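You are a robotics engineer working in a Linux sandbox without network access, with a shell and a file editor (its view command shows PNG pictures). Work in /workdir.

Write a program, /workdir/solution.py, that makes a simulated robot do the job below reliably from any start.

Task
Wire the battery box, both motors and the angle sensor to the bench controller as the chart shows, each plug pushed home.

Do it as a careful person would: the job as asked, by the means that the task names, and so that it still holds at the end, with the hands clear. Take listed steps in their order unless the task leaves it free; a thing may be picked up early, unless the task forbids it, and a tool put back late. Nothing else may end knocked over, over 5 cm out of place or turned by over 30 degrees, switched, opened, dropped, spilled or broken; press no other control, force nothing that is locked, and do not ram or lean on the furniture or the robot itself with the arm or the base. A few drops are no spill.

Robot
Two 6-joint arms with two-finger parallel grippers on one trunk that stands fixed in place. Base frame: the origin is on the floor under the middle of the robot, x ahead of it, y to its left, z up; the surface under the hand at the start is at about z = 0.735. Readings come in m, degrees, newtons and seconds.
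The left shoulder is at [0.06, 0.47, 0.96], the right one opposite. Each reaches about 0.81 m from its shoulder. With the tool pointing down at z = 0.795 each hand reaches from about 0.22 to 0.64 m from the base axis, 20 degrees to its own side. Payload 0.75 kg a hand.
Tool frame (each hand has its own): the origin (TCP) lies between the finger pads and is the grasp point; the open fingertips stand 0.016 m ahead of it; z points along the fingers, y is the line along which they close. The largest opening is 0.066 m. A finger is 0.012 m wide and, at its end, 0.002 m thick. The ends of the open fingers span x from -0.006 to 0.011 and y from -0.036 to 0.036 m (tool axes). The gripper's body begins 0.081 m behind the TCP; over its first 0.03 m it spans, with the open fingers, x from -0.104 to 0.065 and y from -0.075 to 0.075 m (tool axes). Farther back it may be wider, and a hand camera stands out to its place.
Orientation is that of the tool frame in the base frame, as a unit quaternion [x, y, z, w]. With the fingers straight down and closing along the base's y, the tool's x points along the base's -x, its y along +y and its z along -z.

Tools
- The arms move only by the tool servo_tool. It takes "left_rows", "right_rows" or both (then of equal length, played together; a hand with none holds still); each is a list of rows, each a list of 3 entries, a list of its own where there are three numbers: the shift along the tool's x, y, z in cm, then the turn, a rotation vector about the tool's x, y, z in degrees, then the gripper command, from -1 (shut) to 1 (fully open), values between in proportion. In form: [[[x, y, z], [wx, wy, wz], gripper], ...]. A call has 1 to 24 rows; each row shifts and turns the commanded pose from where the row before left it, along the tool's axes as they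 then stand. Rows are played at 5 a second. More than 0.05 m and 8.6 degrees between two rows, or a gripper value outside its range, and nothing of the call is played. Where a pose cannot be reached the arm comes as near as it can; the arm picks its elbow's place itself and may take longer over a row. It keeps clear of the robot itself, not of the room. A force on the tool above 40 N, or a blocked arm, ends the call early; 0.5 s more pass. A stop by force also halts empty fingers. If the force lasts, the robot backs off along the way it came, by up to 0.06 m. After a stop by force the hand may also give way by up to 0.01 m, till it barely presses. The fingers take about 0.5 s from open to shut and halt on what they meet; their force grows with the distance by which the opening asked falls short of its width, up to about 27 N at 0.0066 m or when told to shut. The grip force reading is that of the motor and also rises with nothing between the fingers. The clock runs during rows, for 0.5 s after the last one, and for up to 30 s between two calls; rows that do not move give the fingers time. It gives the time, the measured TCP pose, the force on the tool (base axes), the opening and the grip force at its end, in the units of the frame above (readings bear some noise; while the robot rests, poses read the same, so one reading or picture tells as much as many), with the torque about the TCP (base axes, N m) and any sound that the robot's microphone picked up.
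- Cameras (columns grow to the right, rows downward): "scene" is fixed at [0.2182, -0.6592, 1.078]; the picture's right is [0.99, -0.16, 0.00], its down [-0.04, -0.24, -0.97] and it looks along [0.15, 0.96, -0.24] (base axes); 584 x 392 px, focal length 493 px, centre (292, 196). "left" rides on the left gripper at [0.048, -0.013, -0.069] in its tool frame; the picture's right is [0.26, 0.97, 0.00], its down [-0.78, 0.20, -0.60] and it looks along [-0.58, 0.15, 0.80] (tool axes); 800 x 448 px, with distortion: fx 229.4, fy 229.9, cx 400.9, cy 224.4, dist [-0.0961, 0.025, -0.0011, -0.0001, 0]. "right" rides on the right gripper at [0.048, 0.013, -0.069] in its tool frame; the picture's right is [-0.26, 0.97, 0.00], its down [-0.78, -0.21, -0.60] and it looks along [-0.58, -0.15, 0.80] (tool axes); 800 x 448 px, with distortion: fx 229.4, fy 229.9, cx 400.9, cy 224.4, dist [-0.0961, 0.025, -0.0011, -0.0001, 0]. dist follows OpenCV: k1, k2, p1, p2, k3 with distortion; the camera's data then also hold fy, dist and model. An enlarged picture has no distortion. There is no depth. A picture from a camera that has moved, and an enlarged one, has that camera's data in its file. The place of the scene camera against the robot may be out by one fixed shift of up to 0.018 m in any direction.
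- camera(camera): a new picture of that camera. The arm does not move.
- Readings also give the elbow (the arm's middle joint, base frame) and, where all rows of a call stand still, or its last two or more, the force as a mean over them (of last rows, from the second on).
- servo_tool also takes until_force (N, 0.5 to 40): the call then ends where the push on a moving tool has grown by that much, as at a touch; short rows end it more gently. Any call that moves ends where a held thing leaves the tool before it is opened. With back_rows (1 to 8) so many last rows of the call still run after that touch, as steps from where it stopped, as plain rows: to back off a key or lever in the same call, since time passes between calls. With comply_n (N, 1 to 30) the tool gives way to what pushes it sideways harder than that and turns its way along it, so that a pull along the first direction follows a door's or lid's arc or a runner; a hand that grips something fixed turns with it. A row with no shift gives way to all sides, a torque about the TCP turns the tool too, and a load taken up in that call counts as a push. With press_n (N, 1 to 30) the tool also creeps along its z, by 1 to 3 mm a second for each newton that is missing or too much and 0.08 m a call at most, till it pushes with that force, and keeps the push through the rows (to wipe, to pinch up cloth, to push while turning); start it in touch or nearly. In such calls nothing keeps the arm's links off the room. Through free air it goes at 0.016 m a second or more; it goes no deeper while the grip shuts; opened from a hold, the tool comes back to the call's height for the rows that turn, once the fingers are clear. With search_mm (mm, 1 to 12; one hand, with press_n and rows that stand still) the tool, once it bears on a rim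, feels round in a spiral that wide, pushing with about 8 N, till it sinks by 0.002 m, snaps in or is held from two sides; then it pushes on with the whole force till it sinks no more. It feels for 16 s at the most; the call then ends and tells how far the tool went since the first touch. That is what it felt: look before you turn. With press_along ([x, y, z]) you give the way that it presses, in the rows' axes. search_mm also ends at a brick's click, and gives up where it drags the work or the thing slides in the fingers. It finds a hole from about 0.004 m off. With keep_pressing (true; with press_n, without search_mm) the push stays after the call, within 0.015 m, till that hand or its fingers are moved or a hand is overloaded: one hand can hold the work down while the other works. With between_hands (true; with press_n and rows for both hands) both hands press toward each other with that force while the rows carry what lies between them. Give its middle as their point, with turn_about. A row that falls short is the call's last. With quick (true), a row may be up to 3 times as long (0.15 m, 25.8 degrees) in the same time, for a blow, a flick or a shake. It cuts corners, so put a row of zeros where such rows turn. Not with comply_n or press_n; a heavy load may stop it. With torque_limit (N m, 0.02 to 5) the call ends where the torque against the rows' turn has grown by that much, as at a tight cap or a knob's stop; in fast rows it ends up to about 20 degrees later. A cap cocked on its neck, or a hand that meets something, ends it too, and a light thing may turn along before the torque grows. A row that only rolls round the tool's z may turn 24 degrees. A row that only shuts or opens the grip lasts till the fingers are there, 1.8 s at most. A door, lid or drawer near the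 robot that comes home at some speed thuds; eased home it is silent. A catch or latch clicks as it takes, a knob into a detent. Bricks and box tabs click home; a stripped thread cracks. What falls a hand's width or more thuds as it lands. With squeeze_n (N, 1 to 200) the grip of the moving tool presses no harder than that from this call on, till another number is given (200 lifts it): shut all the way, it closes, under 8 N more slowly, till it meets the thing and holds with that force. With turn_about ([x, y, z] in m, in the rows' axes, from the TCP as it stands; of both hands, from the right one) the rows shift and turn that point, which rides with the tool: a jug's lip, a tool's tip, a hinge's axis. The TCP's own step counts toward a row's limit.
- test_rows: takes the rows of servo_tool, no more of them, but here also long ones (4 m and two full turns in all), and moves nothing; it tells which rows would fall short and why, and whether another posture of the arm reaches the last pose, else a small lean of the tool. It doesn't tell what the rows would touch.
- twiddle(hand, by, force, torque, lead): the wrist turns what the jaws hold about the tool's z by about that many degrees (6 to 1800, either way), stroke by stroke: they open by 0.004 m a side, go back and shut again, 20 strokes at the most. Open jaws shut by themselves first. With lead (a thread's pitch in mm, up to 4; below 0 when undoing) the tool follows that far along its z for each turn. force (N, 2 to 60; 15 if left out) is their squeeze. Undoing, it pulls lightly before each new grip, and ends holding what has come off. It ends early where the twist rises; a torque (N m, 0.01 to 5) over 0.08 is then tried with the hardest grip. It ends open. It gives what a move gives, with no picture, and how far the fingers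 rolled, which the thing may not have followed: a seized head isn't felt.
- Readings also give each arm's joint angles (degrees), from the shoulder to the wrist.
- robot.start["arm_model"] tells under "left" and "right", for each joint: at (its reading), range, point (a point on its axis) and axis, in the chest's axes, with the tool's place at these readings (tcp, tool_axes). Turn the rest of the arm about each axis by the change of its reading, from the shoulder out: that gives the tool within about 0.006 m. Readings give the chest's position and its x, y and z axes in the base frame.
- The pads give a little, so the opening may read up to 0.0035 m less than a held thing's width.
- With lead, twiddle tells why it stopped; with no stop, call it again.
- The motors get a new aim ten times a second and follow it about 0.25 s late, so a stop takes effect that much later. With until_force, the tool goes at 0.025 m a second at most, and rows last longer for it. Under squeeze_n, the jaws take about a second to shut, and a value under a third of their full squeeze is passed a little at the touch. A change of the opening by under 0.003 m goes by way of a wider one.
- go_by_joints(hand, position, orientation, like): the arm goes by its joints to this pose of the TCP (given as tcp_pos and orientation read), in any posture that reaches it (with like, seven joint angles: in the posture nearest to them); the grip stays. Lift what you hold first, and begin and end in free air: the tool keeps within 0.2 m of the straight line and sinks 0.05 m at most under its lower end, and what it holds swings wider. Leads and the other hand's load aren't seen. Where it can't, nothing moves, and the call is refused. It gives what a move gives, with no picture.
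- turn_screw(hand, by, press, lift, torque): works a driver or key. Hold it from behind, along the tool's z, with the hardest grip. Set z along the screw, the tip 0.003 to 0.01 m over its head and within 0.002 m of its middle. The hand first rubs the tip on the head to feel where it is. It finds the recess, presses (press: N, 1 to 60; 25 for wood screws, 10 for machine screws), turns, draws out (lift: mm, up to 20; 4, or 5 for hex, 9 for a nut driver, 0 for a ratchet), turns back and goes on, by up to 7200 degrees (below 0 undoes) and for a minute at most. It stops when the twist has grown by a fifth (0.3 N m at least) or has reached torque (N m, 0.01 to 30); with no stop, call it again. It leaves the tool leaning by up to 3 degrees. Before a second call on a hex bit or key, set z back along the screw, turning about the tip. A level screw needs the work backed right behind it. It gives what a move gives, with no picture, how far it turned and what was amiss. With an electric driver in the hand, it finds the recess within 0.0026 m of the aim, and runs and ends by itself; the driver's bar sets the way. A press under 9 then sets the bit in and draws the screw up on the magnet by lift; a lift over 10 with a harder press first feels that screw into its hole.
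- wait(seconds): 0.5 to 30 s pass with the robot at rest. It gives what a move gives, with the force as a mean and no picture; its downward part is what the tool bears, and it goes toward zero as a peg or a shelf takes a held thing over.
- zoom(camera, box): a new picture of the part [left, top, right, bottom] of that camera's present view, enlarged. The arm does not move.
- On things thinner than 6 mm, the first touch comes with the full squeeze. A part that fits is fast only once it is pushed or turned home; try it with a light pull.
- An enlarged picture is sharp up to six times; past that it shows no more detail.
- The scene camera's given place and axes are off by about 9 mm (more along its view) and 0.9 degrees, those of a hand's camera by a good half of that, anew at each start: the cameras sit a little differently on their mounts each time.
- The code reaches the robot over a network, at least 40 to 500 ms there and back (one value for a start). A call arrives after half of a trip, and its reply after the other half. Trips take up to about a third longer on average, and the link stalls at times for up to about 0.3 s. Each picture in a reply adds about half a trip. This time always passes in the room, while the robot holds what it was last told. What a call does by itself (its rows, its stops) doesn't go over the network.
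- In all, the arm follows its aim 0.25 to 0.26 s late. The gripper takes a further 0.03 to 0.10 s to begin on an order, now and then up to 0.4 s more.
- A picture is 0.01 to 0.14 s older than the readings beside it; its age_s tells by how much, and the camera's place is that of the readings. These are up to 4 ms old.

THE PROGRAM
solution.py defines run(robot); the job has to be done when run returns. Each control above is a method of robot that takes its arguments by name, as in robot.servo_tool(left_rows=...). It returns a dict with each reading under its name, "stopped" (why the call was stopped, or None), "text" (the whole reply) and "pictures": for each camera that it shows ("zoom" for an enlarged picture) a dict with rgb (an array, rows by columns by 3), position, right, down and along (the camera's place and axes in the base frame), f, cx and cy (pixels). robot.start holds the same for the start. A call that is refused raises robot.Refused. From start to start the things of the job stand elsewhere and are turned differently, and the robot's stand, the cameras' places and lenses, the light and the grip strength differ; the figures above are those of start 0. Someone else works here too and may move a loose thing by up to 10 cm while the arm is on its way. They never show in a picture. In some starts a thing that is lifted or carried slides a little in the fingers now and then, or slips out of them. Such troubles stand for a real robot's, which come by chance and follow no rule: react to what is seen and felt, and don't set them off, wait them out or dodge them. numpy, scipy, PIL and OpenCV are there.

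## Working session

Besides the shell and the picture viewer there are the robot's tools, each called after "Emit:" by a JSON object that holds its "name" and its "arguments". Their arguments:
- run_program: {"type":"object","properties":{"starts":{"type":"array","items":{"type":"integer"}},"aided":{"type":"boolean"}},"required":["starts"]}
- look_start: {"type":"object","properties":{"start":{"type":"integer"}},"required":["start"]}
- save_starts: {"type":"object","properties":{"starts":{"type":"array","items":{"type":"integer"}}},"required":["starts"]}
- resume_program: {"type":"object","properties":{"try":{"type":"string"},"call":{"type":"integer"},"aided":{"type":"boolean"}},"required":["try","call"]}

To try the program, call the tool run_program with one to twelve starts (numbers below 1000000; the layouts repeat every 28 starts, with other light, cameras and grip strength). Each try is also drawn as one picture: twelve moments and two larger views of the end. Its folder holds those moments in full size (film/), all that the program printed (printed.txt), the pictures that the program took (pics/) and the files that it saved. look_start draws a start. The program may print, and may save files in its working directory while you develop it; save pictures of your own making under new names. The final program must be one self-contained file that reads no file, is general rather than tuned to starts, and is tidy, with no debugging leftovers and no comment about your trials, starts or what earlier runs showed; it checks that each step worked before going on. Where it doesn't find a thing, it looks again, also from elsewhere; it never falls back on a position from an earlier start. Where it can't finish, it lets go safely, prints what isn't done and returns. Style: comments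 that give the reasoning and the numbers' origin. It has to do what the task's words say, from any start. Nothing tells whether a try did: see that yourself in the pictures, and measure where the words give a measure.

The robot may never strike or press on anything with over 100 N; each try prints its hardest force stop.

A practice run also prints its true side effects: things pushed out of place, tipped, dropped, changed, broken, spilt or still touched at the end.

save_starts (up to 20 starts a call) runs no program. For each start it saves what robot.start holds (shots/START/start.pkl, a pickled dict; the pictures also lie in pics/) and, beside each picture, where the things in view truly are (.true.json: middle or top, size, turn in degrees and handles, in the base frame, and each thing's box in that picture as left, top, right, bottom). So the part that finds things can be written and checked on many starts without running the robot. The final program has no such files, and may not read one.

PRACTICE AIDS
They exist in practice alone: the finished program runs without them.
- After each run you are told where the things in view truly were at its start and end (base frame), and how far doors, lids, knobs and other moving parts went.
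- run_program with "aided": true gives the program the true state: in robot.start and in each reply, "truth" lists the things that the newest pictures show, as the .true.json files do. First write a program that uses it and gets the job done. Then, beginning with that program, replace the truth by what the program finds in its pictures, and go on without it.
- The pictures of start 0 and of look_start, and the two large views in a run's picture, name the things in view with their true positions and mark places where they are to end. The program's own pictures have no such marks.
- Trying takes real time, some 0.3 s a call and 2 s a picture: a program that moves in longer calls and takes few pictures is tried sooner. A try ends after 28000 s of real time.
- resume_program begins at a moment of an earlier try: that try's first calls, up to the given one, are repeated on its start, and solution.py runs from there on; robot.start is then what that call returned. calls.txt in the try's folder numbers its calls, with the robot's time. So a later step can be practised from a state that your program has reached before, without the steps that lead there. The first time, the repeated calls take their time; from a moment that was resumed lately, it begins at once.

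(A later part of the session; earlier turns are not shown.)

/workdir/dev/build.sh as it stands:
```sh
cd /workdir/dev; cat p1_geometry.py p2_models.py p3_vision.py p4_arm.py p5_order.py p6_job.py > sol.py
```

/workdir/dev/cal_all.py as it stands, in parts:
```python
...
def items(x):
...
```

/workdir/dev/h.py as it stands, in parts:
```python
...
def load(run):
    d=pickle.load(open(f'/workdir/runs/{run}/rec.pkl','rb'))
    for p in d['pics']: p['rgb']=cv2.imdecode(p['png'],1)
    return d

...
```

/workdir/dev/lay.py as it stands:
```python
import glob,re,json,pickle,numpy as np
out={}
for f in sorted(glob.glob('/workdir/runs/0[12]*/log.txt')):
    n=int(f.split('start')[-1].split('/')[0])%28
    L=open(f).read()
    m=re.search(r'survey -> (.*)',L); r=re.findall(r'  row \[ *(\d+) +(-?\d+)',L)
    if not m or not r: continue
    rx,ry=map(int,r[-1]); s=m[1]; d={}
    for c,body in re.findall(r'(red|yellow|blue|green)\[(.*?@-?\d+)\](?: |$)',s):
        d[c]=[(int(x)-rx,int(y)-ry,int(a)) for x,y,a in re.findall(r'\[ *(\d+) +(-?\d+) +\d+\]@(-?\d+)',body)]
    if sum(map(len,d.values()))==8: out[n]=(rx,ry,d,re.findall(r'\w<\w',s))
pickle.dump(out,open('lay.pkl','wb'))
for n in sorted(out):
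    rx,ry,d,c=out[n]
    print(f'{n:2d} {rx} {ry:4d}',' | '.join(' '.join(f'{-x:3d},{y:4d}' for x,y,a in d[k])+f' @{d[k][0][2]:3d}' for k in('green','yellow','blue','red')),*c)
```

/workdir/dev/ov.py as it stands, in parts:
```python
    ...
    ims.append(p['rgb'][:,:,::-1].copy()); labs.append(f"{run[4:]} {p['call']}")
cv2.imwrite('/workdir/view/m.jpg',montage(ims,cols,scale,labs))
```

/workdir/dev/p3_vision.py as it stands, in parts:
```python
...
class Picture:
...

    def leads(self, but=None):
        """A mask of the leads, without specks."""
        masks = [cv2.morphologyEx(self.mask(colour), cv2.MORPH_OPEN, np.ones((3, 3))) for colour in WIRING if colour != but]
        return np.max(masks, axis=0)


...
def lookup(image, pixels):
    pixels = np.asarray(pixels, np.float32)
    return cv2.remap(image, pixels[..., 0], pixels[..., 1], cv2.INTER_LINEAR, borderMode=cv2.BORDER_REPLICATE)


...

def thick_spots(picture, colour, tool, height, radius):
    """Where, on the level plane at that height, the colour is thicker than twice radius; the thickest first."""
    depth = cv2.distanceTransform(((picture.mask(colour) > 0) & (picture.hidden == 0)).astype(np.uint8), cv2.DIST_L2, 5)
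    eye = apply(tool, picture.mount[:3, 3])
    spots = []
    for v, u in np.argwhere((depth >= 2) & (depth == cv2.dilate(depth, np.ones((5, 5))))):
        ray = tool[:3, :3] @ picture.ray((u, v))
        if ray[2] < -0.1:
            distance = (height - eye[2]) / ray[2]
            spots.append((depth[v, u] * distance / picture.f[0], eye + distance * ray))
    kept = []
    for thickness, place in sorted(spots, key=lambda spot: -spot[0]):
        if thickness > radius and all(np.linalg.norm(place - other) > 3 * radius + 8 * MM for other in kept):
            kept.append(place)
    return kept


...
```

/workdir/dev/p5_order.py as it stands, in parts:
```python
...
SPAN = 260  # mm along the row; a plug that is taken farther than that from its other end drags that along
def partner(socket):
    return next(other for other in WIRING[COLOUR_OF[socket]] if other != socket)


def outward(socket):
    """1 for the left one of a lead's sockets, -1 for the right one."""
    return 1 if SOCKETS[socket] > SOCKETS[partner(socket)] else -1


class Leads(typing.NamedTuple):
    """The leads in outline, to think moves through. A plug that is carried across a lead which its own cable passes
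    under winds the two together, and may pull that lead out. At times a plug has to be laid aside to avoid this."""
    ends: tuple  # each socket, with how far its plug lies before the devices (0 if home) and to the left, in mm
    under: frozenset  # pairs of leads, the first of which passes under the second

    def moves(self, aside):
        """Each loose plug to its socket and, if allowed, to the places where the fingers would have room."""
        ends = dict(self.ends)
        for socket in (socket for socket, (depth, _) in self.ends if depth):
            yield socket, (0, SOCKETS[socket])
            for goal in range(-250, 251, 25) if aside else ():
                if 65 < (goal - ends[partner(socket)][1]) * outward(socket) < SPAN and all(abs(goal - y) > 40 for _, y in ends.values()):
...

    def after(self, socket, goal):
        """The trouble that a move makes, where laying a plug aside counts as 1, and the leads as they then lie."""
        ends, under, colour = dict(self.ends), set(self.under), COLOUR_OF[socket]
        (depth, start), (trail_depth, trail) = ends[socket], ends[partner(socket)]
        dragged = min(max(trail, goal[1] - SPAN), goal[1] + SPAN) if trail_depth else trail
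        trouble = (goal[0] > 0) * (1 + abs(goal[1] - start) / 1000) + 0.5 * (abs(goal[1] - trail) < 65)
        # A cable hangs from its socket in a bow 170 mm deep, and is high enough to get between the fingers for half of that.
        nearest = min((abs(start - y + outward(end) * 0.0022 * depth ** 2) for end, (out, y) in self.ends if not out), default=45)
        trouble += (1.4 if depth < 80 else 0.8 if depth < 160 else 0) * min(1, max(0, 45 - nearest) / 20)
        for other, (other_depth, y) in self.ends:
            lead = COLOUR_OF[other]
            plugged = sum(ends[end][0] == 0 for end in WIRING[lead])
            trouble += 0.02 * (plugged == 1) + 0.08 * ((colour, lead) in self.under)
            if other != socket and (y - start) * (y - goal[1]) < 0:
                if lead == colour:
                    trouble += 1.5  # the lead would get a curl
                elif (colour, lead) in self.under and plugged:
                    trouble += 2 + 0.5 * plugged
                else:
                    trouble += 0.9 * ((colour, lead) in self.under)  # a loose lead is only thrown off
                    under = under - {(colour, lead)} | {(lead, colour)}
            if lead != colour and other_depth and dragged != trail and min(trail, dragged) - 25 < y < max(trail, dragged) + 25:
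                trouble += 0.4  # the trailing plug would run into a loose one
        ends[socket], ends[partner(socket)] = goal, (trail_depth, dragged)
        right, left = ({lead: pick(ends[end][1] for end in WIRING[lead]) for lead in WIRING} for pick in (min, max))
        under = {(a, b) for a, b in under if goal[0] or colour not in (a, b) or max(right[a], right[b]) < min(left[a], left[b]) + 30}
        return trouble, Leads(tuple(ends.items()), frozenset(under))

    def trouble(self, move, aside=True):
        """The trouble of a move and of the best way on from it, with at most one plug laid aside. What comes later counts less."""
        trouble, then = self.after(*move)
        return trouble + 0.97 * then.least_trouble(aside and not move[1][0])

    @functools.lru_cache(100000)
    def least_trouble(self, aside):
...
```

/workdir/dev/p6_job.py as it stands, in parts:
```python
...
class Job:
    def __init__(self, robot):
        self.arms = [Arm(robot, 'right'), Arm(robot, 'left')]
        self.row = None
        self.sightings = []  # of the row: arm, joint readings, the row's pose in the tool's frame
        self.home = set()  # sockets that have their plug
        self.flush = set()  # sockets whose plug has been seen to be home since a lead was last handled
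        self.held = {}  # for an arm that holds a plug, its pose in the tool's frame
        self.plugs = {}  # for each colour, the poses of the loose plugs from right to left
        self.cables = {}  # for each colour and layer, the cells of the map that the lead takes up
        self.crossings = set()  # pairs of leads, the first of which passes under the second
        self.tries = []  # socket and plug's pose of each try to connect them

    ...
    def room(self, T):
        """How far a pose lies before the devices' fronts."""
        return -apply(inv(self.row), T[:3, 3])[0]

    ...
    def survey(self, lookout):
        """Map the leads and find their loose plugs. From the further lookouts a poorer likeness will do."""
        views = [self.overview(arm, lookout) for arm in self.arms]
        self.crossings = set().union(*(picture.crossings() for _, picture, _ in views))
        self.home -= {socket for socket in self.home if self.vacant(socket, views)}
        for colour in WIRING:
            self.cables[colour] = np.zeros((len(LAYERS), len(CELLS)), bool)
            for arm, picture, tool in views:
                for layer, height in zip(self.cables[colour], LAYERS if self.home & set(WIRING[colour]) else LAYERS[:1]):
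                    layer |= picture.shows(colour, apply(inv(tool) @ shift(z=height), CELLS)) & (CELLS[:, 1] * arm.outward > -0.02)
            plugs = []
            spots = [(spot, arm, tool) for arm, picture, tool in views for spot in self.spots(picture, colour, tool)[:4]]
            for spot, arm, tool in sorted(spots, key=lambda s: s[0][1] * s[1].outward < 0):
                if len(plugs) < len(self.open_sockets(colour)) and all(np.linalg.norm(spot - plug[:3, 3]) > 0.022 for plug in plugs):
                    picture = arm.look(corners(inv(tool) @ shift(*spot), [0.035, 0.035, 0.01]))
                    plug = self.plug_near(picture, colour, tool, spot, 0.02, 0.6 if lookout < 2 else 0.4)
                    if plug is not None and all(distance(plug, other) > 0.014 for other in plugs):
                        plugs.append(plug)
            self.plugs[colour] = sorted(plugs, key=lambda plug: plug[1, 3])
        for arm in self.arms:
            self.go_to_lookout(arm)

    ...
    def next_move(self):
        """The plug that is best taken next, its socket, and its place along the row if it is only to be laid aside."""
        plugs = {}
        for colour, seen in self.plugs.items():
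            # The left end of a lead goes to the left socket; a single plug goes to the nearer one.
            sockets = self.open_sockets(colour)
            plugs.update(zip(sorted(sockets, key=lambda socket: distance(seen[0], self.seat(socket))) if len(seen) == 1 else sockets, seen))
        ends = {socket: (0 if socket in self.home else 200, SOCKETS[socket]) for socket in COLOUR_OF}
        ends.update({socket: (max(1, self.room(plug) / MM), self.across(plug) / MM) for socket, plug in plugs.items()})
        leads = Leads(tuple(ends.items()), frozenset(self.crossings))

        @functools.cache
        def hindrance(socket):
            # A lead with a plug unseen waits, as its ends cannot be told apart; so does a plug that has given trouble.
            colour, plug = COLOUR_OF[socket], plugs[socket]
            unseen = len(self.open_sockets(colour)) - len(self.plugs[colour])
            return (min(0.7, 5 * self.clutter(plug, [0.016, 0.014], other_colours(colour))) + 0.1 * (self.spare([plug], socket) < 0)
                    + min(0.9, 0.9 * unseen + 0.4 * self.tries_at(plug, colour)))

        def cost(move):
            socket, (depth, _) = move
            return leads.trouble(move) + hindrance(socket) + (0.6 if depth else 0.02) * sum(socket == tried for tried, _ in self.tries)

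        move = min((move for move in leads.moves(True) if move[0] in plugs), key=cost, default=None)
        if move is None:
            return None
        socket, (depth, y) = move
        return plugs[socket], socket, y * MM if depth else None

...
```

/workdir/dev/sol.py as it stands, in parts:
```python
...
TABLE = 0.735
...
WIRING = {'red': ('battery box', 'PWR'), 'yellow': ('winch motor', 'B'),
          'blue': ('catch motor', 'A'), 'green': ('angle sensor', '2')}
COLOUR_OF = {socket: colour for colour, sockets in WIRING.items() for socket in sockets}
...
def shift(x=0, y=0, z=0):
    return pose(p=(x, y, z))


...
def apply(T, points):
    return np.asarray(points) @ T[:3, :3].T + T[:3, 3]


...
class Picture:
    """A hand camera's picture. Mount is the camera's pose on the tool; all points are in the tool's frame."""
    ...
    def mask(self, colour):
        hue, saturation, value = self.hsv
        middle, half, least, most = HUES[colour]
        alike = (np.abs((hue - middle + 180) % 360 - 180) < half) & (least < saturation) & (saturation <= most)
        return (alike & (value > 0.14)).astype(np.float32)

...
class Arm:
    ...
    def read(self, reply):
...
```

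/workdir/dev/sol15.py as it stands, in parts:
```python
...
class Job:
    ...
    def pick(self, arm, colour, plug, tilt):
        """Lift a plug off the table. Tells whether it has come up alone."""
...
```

```bash
cd /workdir; cat dev/order2.py; cat dev/t19.py; cat dev/h.py; cat dev/stub.py
```

```text
import pickle,time,typing,functools,sys
from sol import *
L=pickle.load(open('lay.pkl','rb')); C={c[0]:c for c in WIRING}
X={0:'yb by',1:'yg',3:'rb',5:'rb gy',6:'yb yg',9:'yb',10:'br',11:'yb',13:'yg gy',14:'rb',16:'gy',20:'yb',22:'yg',24:'yb',25:'yb by',26:'br'}
for n in sorted(L):
    rx,ry,d,cr=L[n]; ends={}
    for c,ps in d.items():
        for (x,y,a),s in zip(ps,sorted(WIRING[c],key=SOCKETS.get)): ends[s]=(-x,y)
    s=Leads(tuple(ends.items()),frozenset((C[k[0]],C[k[1]]) for k in X.get(n,'').split())); out=[]; t=time.time(); tot=0
    while any(e[1][0] for e in s.ends) and len(out)<14:
        m=min(s.moves(True),key=s.trouble); c,s=s.after(*m); tot+=c
        out.append(m[0][:3]+(f'>{m[1][1]}' if m[1][0] else '')+(f'({c:.1f})' if c>.3 else ''))
    print(n,ry,X.get(n,''),':',' '.join(out),f'| {tot:.1f} {time.time()-t:.1f}s')
import h,glob,os
from h import *
def counts(self,K=41):
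    masks={}
    for colour in WIRING:
        _,lab,st,_=cv2.connectedComponentsWithStats(cv2.morphologyEx(self.mask(colour), cv2.MORPH_OPEN, np.ones((2, 2))).astype(np.uint8))
        masks[colour]=((st[:,4]>60)[lab]&(lab>0)).astype(np.uint8)
    out={}
    for l,u in itertools.permutations(WIRING,2):
        near=cv2.dilate(masks[l],np.ones((K,K)))
        bridge=cv2.dilate(masks[u],np.ones((9,9)))&near
        n,lab=cv2.connectedComponents(masks[l]|bridge)
        out[l,u]=cv2.connectedComponents(masks[l])[0]-1-len(np.unique(lab[masks[l]>0]))
    return out
seen={}
for f in sorted(glob.glob('/workdir/runs/0[123]*/rec.pkl')):
    run=f.split('/')[-2]; n=int(run.split('start')[1])%28
    if int(run[:3]) not in (16,18,20,21,29,30): continue
    d=pickle.load(open(f,'rb')); ps=[p for p in d['pics'] if p['who']=='overview'][:2]; tot={}
    for p in ps:
        p['rgb']=cv2.imdecode(p['png'],1)
        for k,v in counts(Picture(p,p['mount']),int(sys.argv[1])).items(): tot[k]=max(tot.get(k,0),v)
    seen.setdefault(n,[]).append(' '.join(f'{k[0][0]}<{k[1][0]}:{v}' for k,v in tot.items() if v) or '-')
for n in sorted(seen): print(n,' | '.join(seen[n]))
"""development harness: logs and overlays around sol.py"""
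import sol, cv2, pickle, sys, time, numpy as np
from sol import *
np.set_printoptions(precision=1, suppress=True, linewidth=200)
S6=np.r_[[1000]*3,[57.3]*3]
LOG=None; STATE=dict(n=0,calls=0,t=0); REC=[]
def log(*a):
    global LOG
    if LOG is None: LOG=open('log.txt','w')
    print(f"[{STATE['calls']}]",*a,file=LOG,flush=True)
def show(pic,fit=None,im=None):
    if im is None:
        im=(255*(np.clip(pic.rgb[:,:,::-1],0,255)/255)**0.8).astype(np.uint8).copy()
        cv2.drawContours(im,cv2.findContours(pic.hidden,cv2.RETR_LIST,cv2.CHAIN_APPROX_SIMPLE)[0],-1,(0,160,255),1)
    if fit is not None and len(fit.edges):
        for u,g in zip(pic.project(apply(fit.T,fit.edges[:,:3])),fit.good):
            cv2.circle(im,tuple(np.round(np.clip(u,-1e3,2e3)*16).astype(int)),18,(255,255,0) if g else (255,0,255),-1,cv2.LINE_AA,4)
    return im
def install(robot):
    for name in ('servo_tool','camera','zoom','wait','go_by_joints'):
        def wrap(f):
            def g(**k):
                r=f(**k); STATE['calls']+=1; STATE['reply']=r
                extra=[l for l in r.get('text','').split('\n') if l.startswith(('heard','stopped','left hand','right hand'))]
                if extra or r.get('stopped'): log('   !',r['stopped'],extra)
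                return r
            return g
        setattr(robot,name,wrap(getattr(robot,name)))
    locate0=sol.locate
    def locate(pic,outline,guess,mask=None,**k):
        f=locate0(pic,outline,guess,mask,**k); STATE['n']+=1
        who=sys._getframe(1).f_code.co_name
        same=STATE.get('imc')==STATE['calls']
        STATE['im']=show(pic,f,STATE['im'] if same else None); STATE['imc']=STATE['calls']; cv2.imwrite(f"v{STATE['calls']:03d}.jpg",STATE['im'])
        if who in ('fit_plug','fit_row'): who=sys._getframe(2).f_code.co_name+'/'+who[4:]
        log(f'  {who}: {f.count}/{len(f.good)} change',guess.variation(f.T)*S6)
        if REC: REC[-1].setdefault('fits',[]).append((who,guess.T,guess.sigma,f.T,f.count,len(f.good)))
        return f
    sol.locate=locate
    look0=Arm.look
    def look(s,*a,**k):
        p=look0(s,*a,**k); r=STATE['reply']; d=list(r['pictures'].values())[0]
        d={k:v for k,v in d.items() if k!='rgb'}; d['png']=cv2.imencode('.jpg',list(r['pictures'].values())[0]['rgb'],[cv2.IMWRITE_JPEG_QUALITY,97])[1]
        REC.append(dict(d,call=STATE['calls'],who=sys._getframe(1).f_code.co_name,side=s.side,mount=s.mount,T=s.T,reading=s.reading,width=s.width,truth=r.get('truth')))
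        return p
    Arm.look=look
def dump(**k): pickle.dump(dict(k,pics=REC),open('rec.pkl','wb'))
def load(run):
    d=pickle.load(open(f'/workdir/runs/{run}/rec.pkl','rb'))
    for p in d['pics']: p['rgb']=cv2.imdecode(p['png'],1)
    return d

def trace(cls,name,after=None):
    f=getattr(cls,name)
    def fmt(x):
        if isinstance(x,Arm): return x.side
        if isinstance(x,Plan): return f'({x.arm.side} tilt {x.tilt/DEG:.0f} ease {x.ease:.0f})'
        if isinstance(x,np.ndarray) and x.shape==(4,4): return f'{np.round(x[:3,3]*1000).astype(int)}@{heading_of(x)/DEG:.0f}'
        if isinstance(x,list): return str([fmt(v) for v in x])
        if isinstance(x,float): return f'{x:.3f}'
        return 'fn' if callable(x) else str(x)
    def g(s,*a,**k):
        if after is None: log(name,*[fmt(x) for x in a])
        try: r=f(s,*a,**k)
        except Trouble as t: log('TROUBLE in',name,t); raise
        if after is not None: after(s,a,r,fmt)
        return r
    setattr(cls,name,g)
def main(robot):
    install(robot); jobs=[]
    init=Job.__init__
    def keep(s,*a): init(s,*a); jobs.append(s)
    Job.__init__=keep
    for n in ('connect','hover','insert','lay_down','tug','check','raise_clear','park'):
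        if hasattr(Job,n): trace(Job,n)
    trace(Job,'hover',lambda s,a,r,fmt: r[1] and log('  COVERED'))
    trace(Job,'lift',lambda s,a,r,fmt: r or log('  CAGED'))
    trace(Job,'free_place',lambda s,a,r,fmt: log('  place',fmt(r)))
    trace(Job,'cable_path',lambda s,a,r,fmt: log('  path',fmt(r[::2]).replace("'",'')))
    trace(Job,'let_go',lambda s,a,r,fmt: None)
    trace(Job,'survey',lambda s,a,r,fmt: log('survey ->',*[c+fmt(p).replace("'",'') for c,p in s.plugs.items() if p],*[x[0]+'<'+y[0] for x,y in s.crossings if s.plugs[y]],'cpu',int(time.process_time())))
    trace(Job,'seated_plug',lambda s,a,r,fmt: log('  seated',a[1],r and gap(IDENTITY,inv(r[0]@socket_pose(a[1]))@r[1]@shift(BODY[0]))*S6))
    trace(Job,'grip',lambda s,a,r,fmt: log('  width',a[0].width,'held off',gap(IDENTITY,a[3]@s.held[a[0]])*S6,'F',a[0].force))
    trace(Job,'learn',lambda s,a,r,fmt: log('  row',fmt(s.row),a[0].offsets/DEG))
    trace(Job,'push_home',lambda s,a,r,fmt: log('  pushed',r))
    trace(Arm,'press',lambda s,a,r,fmt: log('     press',round(float(a[2][0]),1),gap(a[0],s.T)*S6,'F',s.force))
    trace(Arm,'set_opening',lambda s,a,r,fmt: a[0] or log('     press shut',s.width,fmt(s.T),'F',s.force))
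    trace(Job,'grip_cable',lambda s,a,r,fmt: (log('  cable held',a[0].width),a[0].look(corners(shift(z=0.01),[0.04,0.03,0.0]))))
    doubt0=sol.doubt
    def doubt(*a):
        r=doubt0(*a); log('  sight/doubt',(r*1e4).round()); return r
    sol.doubt=doubt
    try: sol.run(robot)
    finally: dump(row=jobs[0].row,first=[(a.side,q,T) for a,q,T in jobs[0].sightings]); log('end',time.process_time())
import sys; sys.path.insert(0,'/workdir/dev')
from h import main as run
```

```bash
cd /workdir/dev; cat > t20.py <<'EOF'
import h,glob,os
from h import *
def crossings(self):
    masks, found = {}, []
    for colour in WIRING:
        _, labels, sizes, _ = cv2.connectedComponentsWithStats(cv2.morphologyEx(self.mask(colour), cv2.MORPH_OPEN, np.ones((2, 2))).astype(np.uint8))
        masks[colour] = ((sizes[labels, cv2.CC_STAT_AREA] > 60) & (labels > 0)).astype(np.uint8)
    for lower, upper in itertools.permutations(WIRING, 2):
        bridge = cv2.dilate(masks[upper], np.ones((9, 9)))
        count, pieces = cv2.connectedComponents(masks[lower])
        # ends of the pieces at the upper lead
        n, lab, st, cen = cv2.connectedComponentsWithStats(masks[lower] & bridge)
        touch=[(cen[i], pieces[lab==i][0], st[i,4]) for i in range(1,n)]
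        for (a,pa,sa),(b,pb,sb) in itertools.combinations(touch,2):
            if pa!=pb and np.linalg.norm(a-b)<70: found.append((lower,upper,(a+b)/2,np.linalg.norm(a-b),sa,sb))
    return found
ims=[]
for run in sys.argv[1:]:
    f=glob.glob(f'/workdir/runs/{run}/rec.pkl')[0]
    d=pickle.load(open(f,'rb')); ps=[p for p in d['pics'] if p['who']=='overview'][:2]
    for p in ps:
        p['rgb']=cv2.imdecode(p['png'],1); P=Picture(p,p['mount']); c=P.crossings()
        fs=crossings(P)
        print(run,p['side'],c,[(l[0],u[0],x.round().tolist(),round(dd),int(sa),int(sb)) for l,u,x,dd,sa,sb in fs])
        if c:
            im=p['rgb'][:,:,::-1].copy()
            for l,u,x,*_ in fs: cv2.circle(im,tuple(x.astype(int)),14,(255,0,255),1); cv2.putText(im,l[0]+'<'+u[0],tuple(x.astype(int)+[14,0]),0,0.5,(0,0,0),1)
            ims.append(cv2.resize(im,(760,int(760*im.shape[0]/im.shape[1]))))
H=max(i.shape[0] for i in ims); ims=[np.pad(i,((0,H-i.shape[0]),(0,0),(0,0))) for i in ims]
if len(ims)%2: ims.append(ims[0]*0)
cv2.imwrite('/workdir/view/m.jpg',np.vstack([np.hstack(ims[i:i+2]) for i in range(0,len(ims),2)]))
EOF
ls ../runs | grep -E 'start(0|25|13|5|41|53|28|33|56|61)$' | tr '\n' ' '
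```

```text
004_start0 005_start0 007_start0 008_start0 009_start0 010_start0 011_start0 012_start0 013_start0 014_start0 015_start5 018_start13 020_start25 020_start28 020_start33 021_start13 029_start13 030_start56 030_start61 031_start13 
```

```bash
cd /workdir/dev; python t20.py 031_start13 020_start25 030_start56 030_start61
```

```text
031_start13 right {('green', 'yellow'), ('yellow', 'green')} [('y', 'g', [503.0, 203.0], 14, 40, 40), ('g', 'y', [573.0, 36.0], 16, 28, 39)]
031_start13 left {('yellow', 'green')} [('y', 'g', [15.0, 155.0], 15, 18, 39)]
020_start25 right {('yellow', 'blue'), ('blue', 'yellow')} [('y', 'b', [723.0, 127.0], 20, 18, 20), ('b', 'y', [588.0, 165.0], 46, 100, 127)]
020_start25 left {('yellow', 'blue')} [('y', 'b', [155.0, 145.0], 20, 28, 27)]
030_start56 right {('yellow', 'blue')} [('y', 'b', [788.0, 67.0], 32, 16, 35), ('y', 'b', [786.0, 72.0], 45, 16, 1), ('y', 'b', [785.0, 74.0], 47, 16, 1), ('y', 'b', [785.0, 74.0], 49, 16, 1), ('y', 'b', [784.0, 76.0], 51, 16, 1), ('y', 'b', [784.0, 76.0], 54, 16, 1), ('y', 'b', [783.0, 78.0], 57, 16, 1), ('y', 'b', [782.0, 80.0], 61, 16, 6), ('y', 'b', [780.0, 82.0], 66, 16, 1)]
030_start56 left {('yellow', 'blue')} [('y', 'b', [206.0, 113.0], 36, 37, 53)]
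030_start61 right {('green', 'yellow'), ('yellow', 'green')} [('y', 'g', [465.0, 38.0], 14, 36, 36), ('y', 'g', [470.0, 37.0], 24, 10, 36), ('g', 'y', [466.0, 38.0], 18, 33, 58)]
030_start61 left {('red', 'blue')} [('r', 'b', [315.0, 39.0], 15, 24, 27)]
```

View /workdir/view/m.jpg

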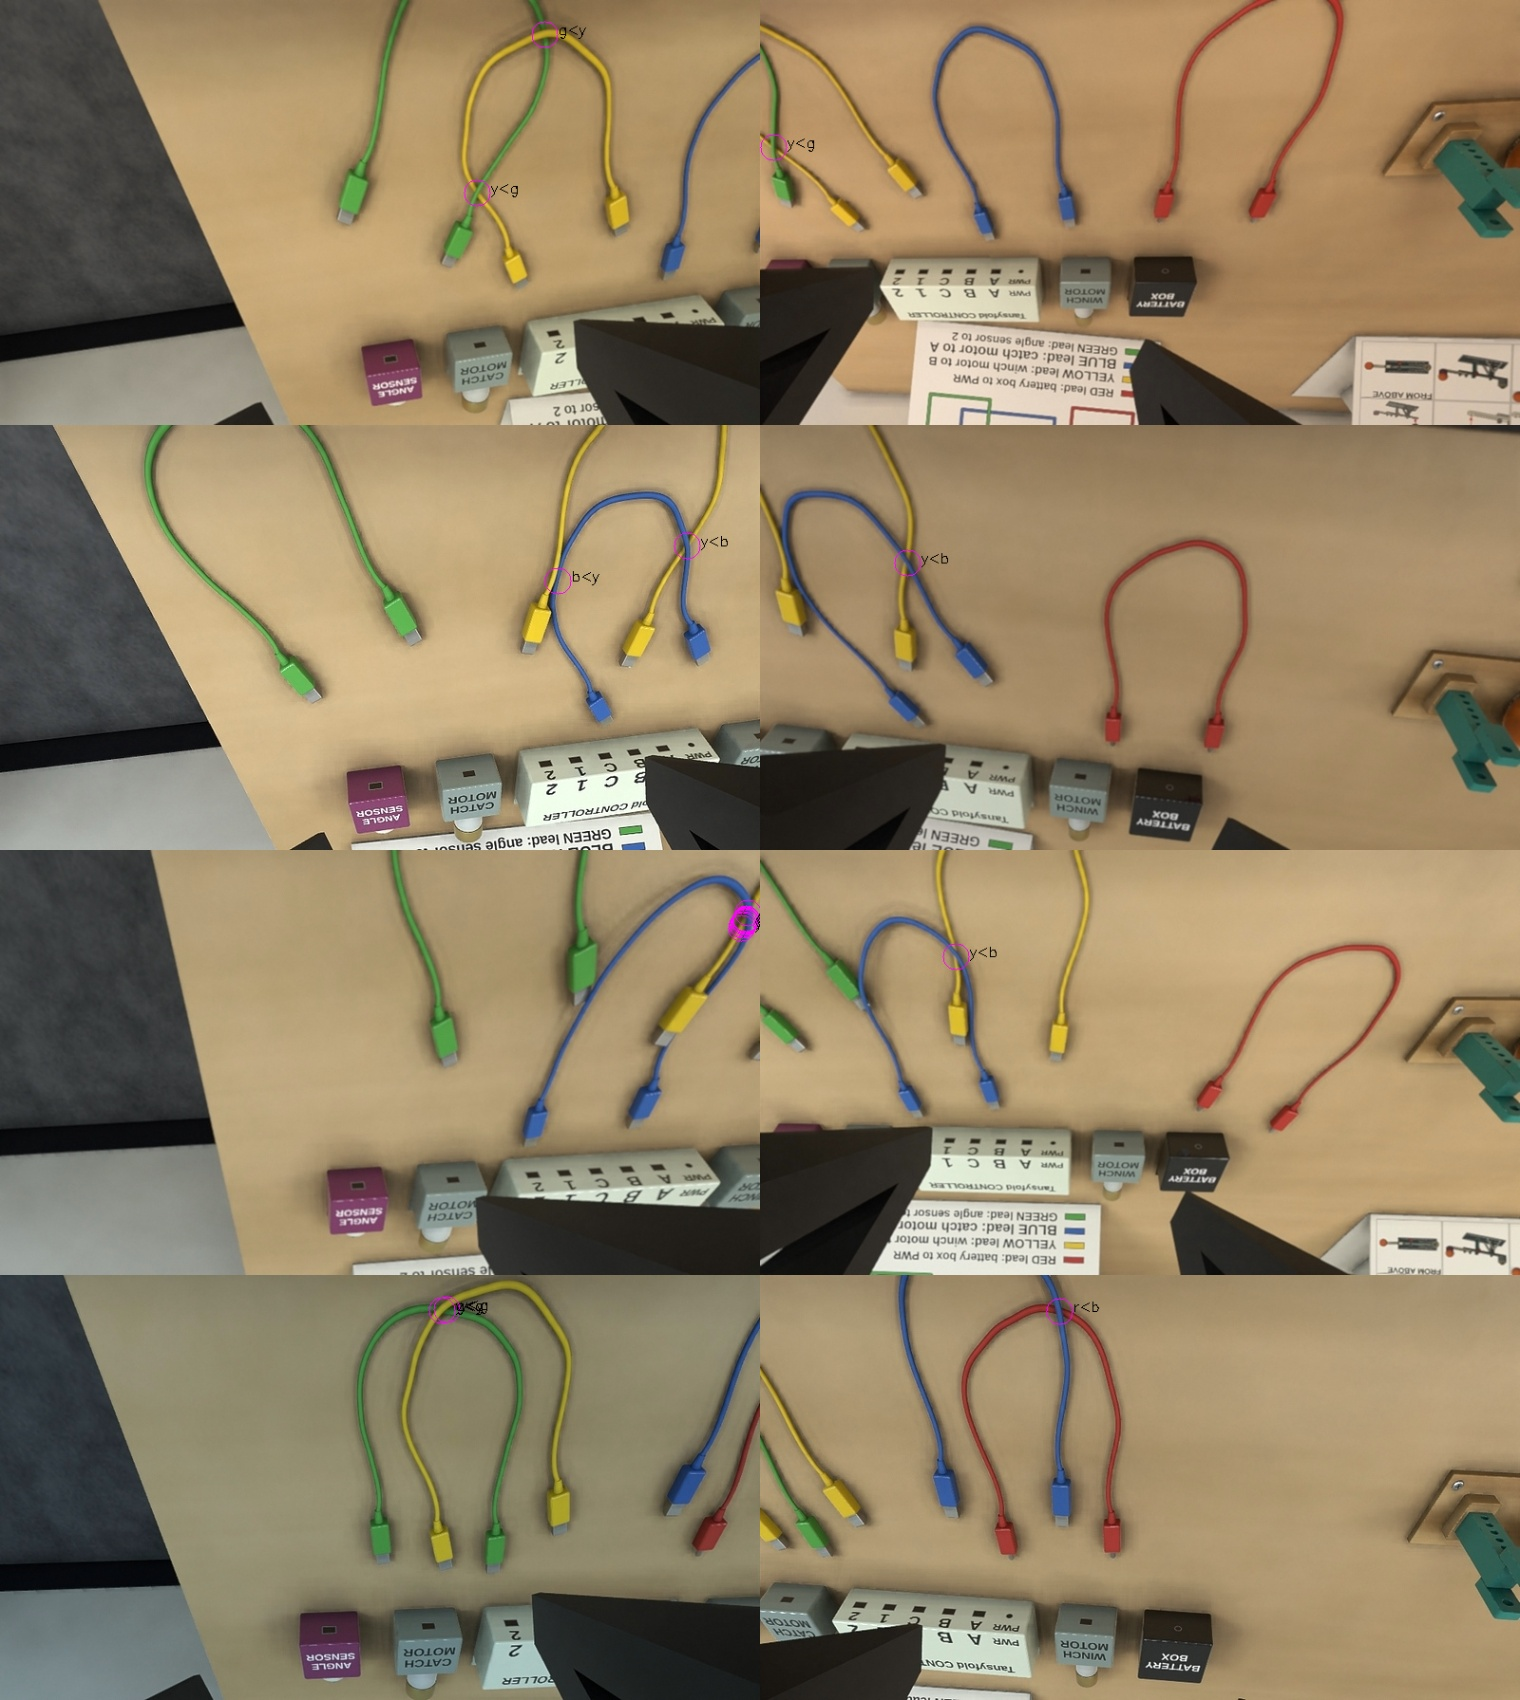

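```bash
cd /workdir/dev; python - <<'EOF'
import re
s=open('p3_vision.py').read()
a=s.index('    def crossings(self):'); b=s.index('    def leads(self, but=None):')
s=s[:a]+'''    def crossings(self):
        """Where one lead lies in a short gap of another: the pixel, the lower lead and the upper one."""
        masks = {}
        for colour in WIRING:
            mask = cv2.morphologyEx(self.mask(colour), cv2.MORPH_OPEN, np.ones((2, 2))).astype(np.uint8)
            _, pieces, sizes, _ = cv2.connectedComponentsWithStats(mask)
            masks[colour] = pieces * (sizes[pieces, cv2.CC_STAT_AREA] > 60)
        for lower, upper in itertools.permutations(WIRING, 2):
            cover = (masks[upper] > 0).astype(np.uint8)
            count, stubs, _, middles = cv2.connectedComponentsWithStats((masks[lower] > 0) & cv2.dilate(cover, np.ones((9, 9))))
            stubs = [(middles[stub], masks[lower][stubs == stub][0]) for stub in range(1, count)]
            for (a, piece), (b, other) in itertools.combinations(stubs, 2):
                if piece != other and np.linalg.norm(a - b) < 70 and lookup(cover, np.linspace(a, b, 20)[None]).mean() > 0.25:
                    yield (a + b) / 2, lower, upper

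'''+s[b:]
open('p3_vision.py','w').write(s)
EOF
sh build.sh; cat > t19.py <<'EOF'
import h,glob,os
from h import *
seen={}
for f in sorted(glob.glob('/workdir/runs/0[123]*/rec.pkl')):
    run=f.split('/')[-2]; n=int(run.split('start')[1])%28
    if int(run[:3]) not in (16,18,20,21,29,30,31,32,33): continue
    d=pickle.load(open(f,'rb')); ps=[p for p in d['pics'] if p['who']=='overview'][:2]; out=[]
    for p in ps:
        p['rgb']=cv2.imdecode(p['png'],1); P=Picture(p,p['mount'])
        for px,l,u in P.crossings():
            ray=p['T'][:3,:3]@P.ray(px); eye=apply(p['T'],p['mount'][:3,3]); x=eye+ray*(TABLE-eye[2])/ray[2]
            out.append((x[0],l[0]+u[0]))
    out=[k for _,k in sorted(out)]
    seen.setdefault(n,[]).append(' '.join(k for k,_ in itertools.groupby(out)) or '-')
for n in sorted(seen): print(n,' | '.join(seen[n]))
EOF
python t19.py
```

```text
0 - | yb
1 yg | yg | yg | yg | yg
2 - | - | - | - | -
3 - | -
4 - | -
5 rb gy | rb
6 yg yb | yg yb | yg yb | yg yb | yg yb
7 - | - | - | - | -
8 - | -
9 yb | yb | yb | yb | yb
10 br | br
11 - | yb
12 -
13 gy yg | gy yg | gy yg | gy yg
14 rb | rb | rb | rb
15 - | - | - | -
16 gy
17 - | - | -
18 -
19 - | -
20 yb
22 yg
23 - | - | -
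24 yb | yb | yb
25 yb
26 - | - | - | -
27 -
```

```bash
cd /workdir/dev; ls ../runs | grep -E '^0(16|18|20|21|29|30|31)' | grep -E 'start(3|59|11|39|67|26|28|61)$' | tr '\n' ' '; cat > t21.py <<'EOF'
import h,glob,os
from h import *
ims=[]
for arg in sys.argv[1:]:
    run,side=arg.split(':')
    f=glob.glob(f'/workdir/runs/{run}/rec.pkl')[0]
    d=pickle.load(open(f,'rb')); p=[p for p in d['pics'] if p['who']=='overview' and p['side'][0]==side][0]
    p['rgb']=cv2.imdecode(p['png'],1); P=Picture(p,p['mount'])
    im=p['rgb'][:,:,::-1].copy()
    for c,col in zip(('red','yellow','blue','green'),((0,0,255),(0,255,255),(255,0,0),(0,255,0))):
        m=cv2.morphologyEx(P.mask(c), cv2.MORPH_OPEN, np.ones((2, 2)))>0
        im[m]=col
    for x,l,u in P.crossings(): cv2.circle(im,tuple(x.astype(int)),14,(255,0,255),1); cv2.putText(im,l[0]+'<'+u[0],tuple(x.astype(int)+[14,0]),0,0.5,(0,0,0),1)
    ims.append(im[:260])
cv2.imwrite('/workdir/view/m.jpg',np.vstack([np.hstack(ims[i:i+2]) for i in range(0,len(ims),2)]))
EOF
python t21.py 030_start59:l 031_start26:l 030_start61:r 020_start28:l 020_start28:r $(ls ../runs | grep -E '^0(16|18|20).*start(11|39)$' | head -1):l
```

```text
016_start3 020_start26 020_start28 020_start39 021_start26 029_start26 030_start59 030_start61 030_start67 031_start26 
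```

View /workdir/view/m.jpg

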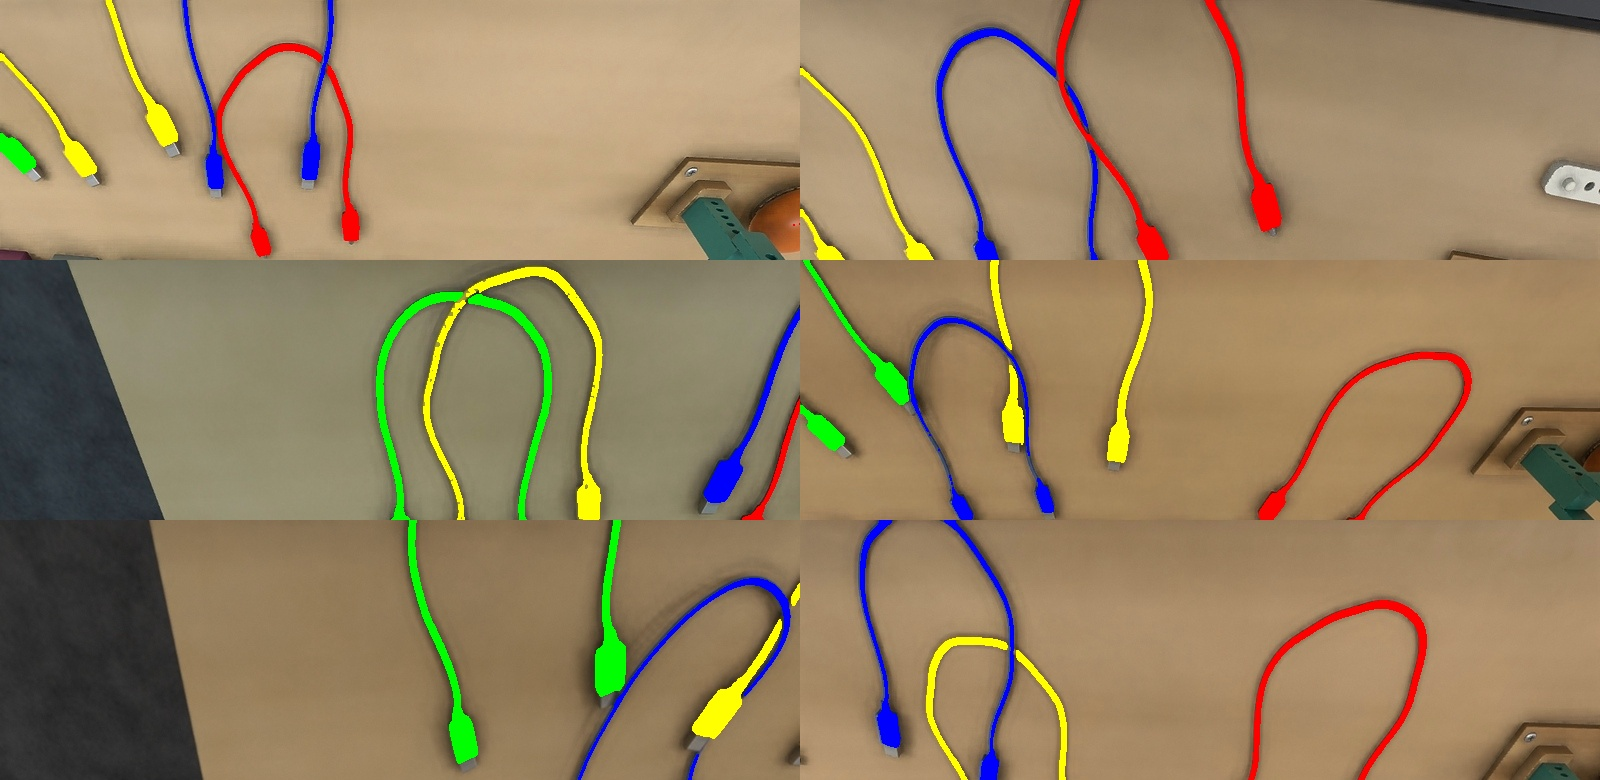

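```bash
cd /workdir/dev; python - <<'EOF'
s=open('p3_vision.py').read()
s=s.replace('''                if piece != other and np.linalg.norm(a - b) < 70 and lookup(cover, np.linspace(a, b, 20)[None]).mean() > 0.25:
''','''                length = np.linalg.norm(a - b)
                if piece != other and length < 70 and length * lookup(cover, np.linspace(a, b, 70)[None]).mean() > 2:
''')
open('p3_vision.py','w').write(s)
EOF
sh build.sh; python t19.py; grep -n "HUES" -A8 p2_models.py | head -20
```

```text
0 yb | yb
1 yg | yg | yg | yg | yg
2 - | - | - | - | -
3 rb | rb
4 - | -
5 rb gy | rb
6 yg yb | yg yb | yg yb | yg yb | yg yb
7 - | - | - | - | -
8 - | -
9 yb | yb | yb | yb | yb
10 br | br
11 yb | yb
12 -
13 gy yg | gy yg | gy yg | gy yg
14 rb | rb | rb | rb
15 - | - | - | -
16 gy
17 - | - | -
18 -
19 - | -
20 yb
22 yg
23 - | - | -
24 yb | yb | yb
25 yb
26 br | br | br | br
27 -
19:HUES = {'red': (5, 13, 0.48, 1), 'yellow': (46, 11, 0.57, 1), 'green': (100, 30, 0.33, 1), 'blue': (220, 16, 0.33, 1),
20-        'purple': (335, 22, 0.33, 1), 'wood': (34, 13, 0.17, 0.55)}
21-
22-# Sections through a finger (mm): distance from its tip, tool x of the side that faces the camera, thickness.
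23-FINGER = [(0, 6, 1.5), (40, 14.5, 20.3), (53, 19.5, 22), (64, 26.5, 24.5), (71, 24.5, 27), (80, 20, 33)]
24-
25-
26-def segment(a, b, outward, kind, spacing):
27-    a, b = np.asarray(a, float), np.asarray(b, float)
```

```bash
cd /workdir/dev; python - <<'EOF'
s=open('p2_models.py').read()
s=s.replace("'yellow': (46, 11, 0.57, 1)","'yellow': (48, 13, 0.57, 1)")
open('p2_models.py','w').write(s)

s=open('p5_order.py').read()
a=s.index('    def after(self'); b=s.index('    def trouble(self')
s=s[:a]+'''    def after(self, socket, goal):
        """The trouble that a move makes, where laying a plug aside counts as 1, and the leads as they then lie."""
        ends, under, colour = dict(self.ends), list(self.under), COLOUR_OF[socket]
        (depth, start), (trail_depth, trail) = ends[socket], ends[partner(socket)]
        way = abs(goal[1] - start)
        dragged = min(max(trail, goal[1] - SPAN), goal[1] + SPAN) if trail_depth else trail
        trouble = (goal[0] > 0) * (1 + way / 1000) + 0.5 * (abs(goal[1] - trail) < 65)
        # A cable hangs from its socket in a bow 170 mm deep, and is high enough to get between the fingers for half of that.
        nearest = min((abs(start - y + outward(end) * 0.0022 * depth ** 2) for end, (out, y) in self.ends if not out), default=45)
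        trouble += (1.4 if depth < 80 else 0.8 if depth < 160 else 0) * min(1, max(0, 45 - nearest) / 20)
        for other, (other_depth, y) in self.ends:
            lead = COLOUR_OF[other]
            plugged = sum(ends[end][0] == 0 for end in WIRING[lead])
            trouble += 0.02 * (plugged == 1) + 0.08 * ((colour, lead) in self.under)
            if other != socket and (y - start) * (y - goal[1]) < 0:
                crossings = [pair for pair in under if set(pair) == {colour, lead}]
                if lead == colour:
                    trouble += 1.5  # the lead would get a curl
                elif crossings == [(colour, lead), (lead, colour)]:
                    under.remove((lead, colour))  # unwound
                elif crossings != [(lead, colour)]:
                    trouble += (1 + plugged) * bool(crossings)
                    under = [pair for pair in under if pair != (lead, colour)] + [(lead, colour)]
            if lead != colour and other_depth and dragged != trail and min(trail, dragged) - 25 < y < max(trail, dragged) + 25:
                trouble += 0.4  # the trailing plug would run into a loose one
        wound = [lead for lead in WIRING if (colour, lead) in under and (lead, colour) in under]
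        trouble += len(wound) * way / 200  # leads that are wound together drag each other along
        ends[socket], ends[partner(socket)] = goal, (trail_depth, dragged)
        right, left = ({lead: pick(ends[end][1] for end in WIRING[lead]) for lead in WIRING} for pick in (min, max))
        under = [(a, b) for a, b in under if goal[0] or colour not in (a, b) or (b, a) in under
                 or max(right[a], right[b]) < min(left[a], left[b]) + 70]
        return trouble, Leads(tuple(ends.items()), tuple(under))

'''+s[b:]
s=s.replace("under: frozenset  # pairs of leads, the first of which passes under the second","under: tuple  # pairs of leads, the first of which passes under the second; those nearest to the devices come last")
open('p5_order.py','w').write(s)

s=open('p6_job.py').read()
s=s.replace('''        self.crossings = set().union(*(picture.crossings() for _, picture, _ in views))
''','''        crossings = sorted(((-self.room(shift(*on_plane(picture, tool, pixel, TABLE))), lower, upper)
                            for _, picture, tool in views for pixel, lower, upper in picture.crossings()), reverse=True)
        self.crossings = tuple(reversed(dict.fromkeys((lower, upper) for _, lower, upper in crossings)))
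''')
s=s.replace("self.crossings = set()  # pairs of leads, the first of which passes under the second","self.crossings = ()  # as in Leads.under")
s=s.replace("frozenset(self.crossings)","self.crossings")
open('p6_job.py','w').write(s)

s=open('p3_vision.py').read()
s=s.replace('''def thick_spots(''','''def on_plane(picture, tool, pixel, height):
    """The point that a pixel shows on the level plane at that height."""
    eye, ray = apply(tool, picture.mount[:3, 3]), tool[:3, :3] @ picture.ray(pixel)
    return eye + ray * (height - eye[2]) / min(ray[2], -0.1)


def thick_spots(''')
open('p3_vision.py','w').write(s)

s=open('order2.py').read()
s=s.replace("0:'yb by'","0:'yb'").replace("13:'yg gy'","13:'gy yg'").replace("25:'yb by'","25:'yb'").replace("6:'yb yg'","6:'yg yb'").replace("frozenset(","tuple(").replace("26:'br'","26:'br'")
open('order2.py','w').write(s)
EOF
sh build.sh; python order2.py; python t19.py | grep -E '^(5|0|25|13) '; python lay.py | head -30
```

```text
0 115 yb : A ang cat 2 win B(1.0) PWR bat | 1.5 1.4s
1 9 yg : win(0.6) cat>-25(1.3) ang 2>-150(1.2) B 2 cat A PWR bat | 3.7 2.6s
2 10  : win cat>-25(1.3) B 2 ang cat A PWR bat | 1.7 4.3s
3 67 rb : PWR bat cat A>-50(1.3) win A B(0.3) ang 2 | 2.5 1.7s
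4 17  : win B 2 ang cat(0.8) A PWR bat | 1.1 3.8s
5 12 rb gy : PWR bat win(0.4) cat>-25(1.3) B ang 2 cat A(0.8) | 3.1 1.5s
6 18 yg yb : PWR bat ang win(3.2) B(0.4) cat 2 A(1.4) | 5.4 2.2s
7 21  : win cat>-25(1.3) B 2 ang cat A PWR bat | 1.7 3.8s
8 15  : win B ang 2 cat(0.6) A PWR bat | 1.0 4.5s
9 16 yb : win(1.2) cat A(0.3) B(0.3) PWR bat ang 2(1.3) | 3.2 4.5s
10 65 br : win cat>-25(1.4) B ang 2 cat(0.7) A(0.4) PWR bat | 2.9 4.6s
11 65 yb : cat win A B PWR bat 2 ang | 0.6 1.7s
12 69  : win cat>-25(1.3) B 2 ang cat A PWR bat | 1.7 5.6s
13 71 gy yg : 2 ang win cat>-25(1.3) B(0.8) cat A PWR bat | 2.9 2.5s
14 70 rb : PWR bat cat>0(1.1) A(0.5) win B cat(0.8) 2 ang | 2.9 3.7s
15 71  : cat A>-100(1.2) win(0.6) A B PWR bat 2 ang | 2.2 5.5s
16 10 gy : win(0.4) cat>-25(1.3) B ang 2 cat A(0.5) PWR bat | 2.5 3.7s
17 4  : win B 2 ang cat(0.4) A(1.0) bat PWR | 1.7 4.6s
18 6  : 2 ang A>200(1.1) win cat B A PWR bat | 1.5 3.5s
19 15  : cat A>-50(1.2) win A B PWR bat 2 ang | 1.7 7.6s
20 8 yb : 2 ang cat(0.4) A win(0.5) B PWR bat | 1.2 2.7s
22 -38 yg : ang win cat>-25(1.3) B 2 cat A PWR bat | 1.9 5.9s
23 -81  : win cat>-25(1.3) B ang 2 cat A bat PWR | 2.0 7.7s
24 -91 yb : 2 ang cat(0.4) A win B PWR bat | 0.9 2.8s
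25 19 yb : PWR bat cat A>-50(1.2) win A B(0.6) 2 ang | 2.1 3.0s
26 -91 br : win cat>-25(1.4) B ang 2 cat(0.3) A PWR bat | 2.1 5.3s
27 17  : win(0.4) cat>-25(1.2) B ang 2 cat A PWR bat | 2.1 4.7s
0 yb | yb
5 rb gy | rb gy
13 gy yg | gy yg | gy yg | gy yg
25 yb
 0 477  115 132,-206 176,-112 @ 25 | 144,  -9 128,  95 @ -9 |  46, -95  63,  10 @  8 |  61, 272  31, 374 @-16
 1 539    9 189,-179 163, -76 @-13 |  84,-118 128, -22 @ 25 | 130,  37  80, 129 @-27 | 121, 247  74, 342 @-26 y<g
 2 488   10 139,-295  80,-208 @-34 | 122,-126 101, -22 @-12 |  84,  31  70, 135 @ -8 | 127, 190 173, 282 @ 19
 3 496   67  86,-265 134,-171 @ 26 | 132,-102 168,  -5 @ 20 | 129,  41 146, 139 @ -2 |  50,  87  80, 189 @ 15
 4 535   17  44,-344  76,-244 @ 17 | 111,-147  99, -42 @ -6 | 107,  12  74, 112 @-19 |  54, 236  35, 340 @ -8
 5 483   12  93,-216  79,-110 @  6 |  83,-159 114, -59 @ 16 | 128,  47 126, 152 @ -2 |  81,  93  90, 199 @  3 r<b g<y
 6 531   18 184,-216 179,-111 @  0 | 108,-150  98, -45 @ -4 |  77, -91  78,  13 @ -2 | 117, 186 134, 290 @  8 y<b y<g
 7 488   21  86,-338 106,-235 @ 10 |  90,-135 132, -38 @ 24 | 153,  34  94, 122 @-30 | 132, 213 120, 302 @ -2
 8 537   15  47,-300  55,-196 @  3 |  60,-162  66, -58 @  3 | 103,   7 115, 112 @  6 | 122, 183  71, 275 @-28
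 9 480   16  98,-285  56,-190 @-24 | 133,-140  85, -45 @-27 | 113,   9 138, 113 @ 16 |  61, 246  48, 351 @ -6 y<b
10 536   65 141,-273 183,-177 @ 23 | 103,-129 106, -26 @  1 |  98,  44 104, 148 @  3 | 192, 109 118, 195 @-29
11 486   65  90,-313 130,-215 @ 21 |  47, -31  57,  73 @  5 | 143, -87 105,  -3 @-15 |  77, 251  75, 357 @  0 y<b
12 531   69 132,-346  88,-252 @-25 |  57,-158  80, -56 @ 14 |  67,  37  97, 138 @ 16 | 121, 242  91, 344 @-16
13 495   71 169,-281 117,-190 @-28 |  83,-130 127, -37 @ 26 |  71,  48  91, 150 @ 11 |  92, 259  92, 365 @  1 g<y y<g
14 479   70 123,-310 104,-207 @-11 | 104,-145  67, -48 @-21 |  60,  48  74, 152 @  7 | 130,  94 154, 197 @ 11 r<b
15 480   71  45,-357  92,-262 @ 26 |  81,-143  53, -43 @-17 | 102,  53 144, 150 @ 23 | 144, 194 138, 299 @ -3
16 492   10  87,-207  47, -98 @-15 |  73,-148  94, -47 @ 12 | 122,  46 127, 151 @  2 |  78, 217  69, 322 @ -4
17 488    4  91,-321 108,-217 @  8 |  75,-159 119, -64 @ 25 | 120,  10 157, 108 @ 21 |  81, 197 110, 298 @ 15
18 489    6 138,-317 123,-213 @ -8 | 156,  -6 108,  80 @-21 | 107,  33 139, 144 @  2 |  87, 251 147, 338 @ 34 y<b b<y
19 542   15 138,-312 167,-210 @ 16 |  83,-105  84,  -2 @  1 | 128,  51 131, 156 @  2 |  86, 261  47, 360 @-21
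20 531    8 206,-294 158,-201 @-27 |  92, -29  81,  74 @ -7 | 105,  26 104, 130 @  4 |  73, 204 123, 297 @ 28 y<b
22 487  -38 199,-261 126,-190 @-41 | 106,-116 173, -33 @ 39 |  67,  56  52, 160 @ -9 |  58, 239  76, 343 @  9 y<g
23 538  -81 201,-294 173,-192 @-16 | 145,-138 121, -36 @-13 | 111,  69  95, 171 @ -9 |  51, 206  52, 311 @  0
24 485  -91  73,-314  79,-209 @  3 |  39, -10  92,  81 @ 30 |  77,  36  78, 140 @  0 | 191, 178 126, 260 @-38 y<b
25 493   19 118,-319 163,-224 @ 25 | 145,-105 124,  -3 @-13 |  54, -27 114,  60 @ 36 |  60, 204  66, 309 @  4 y<b
26 488  -91 101,-298  77,-196 @-15 |  60,-117  76, -14 @  9 |  88,  60  83, 164 @  0 | 120, 219 166, 312 @ 28 b<r
27 433   17  76,-199  70, -93 @  8 |  75,-154  95, -51 @ 11 |  97,  24  61, 123 @-21 | 131, 196  80, 288 @-29
```

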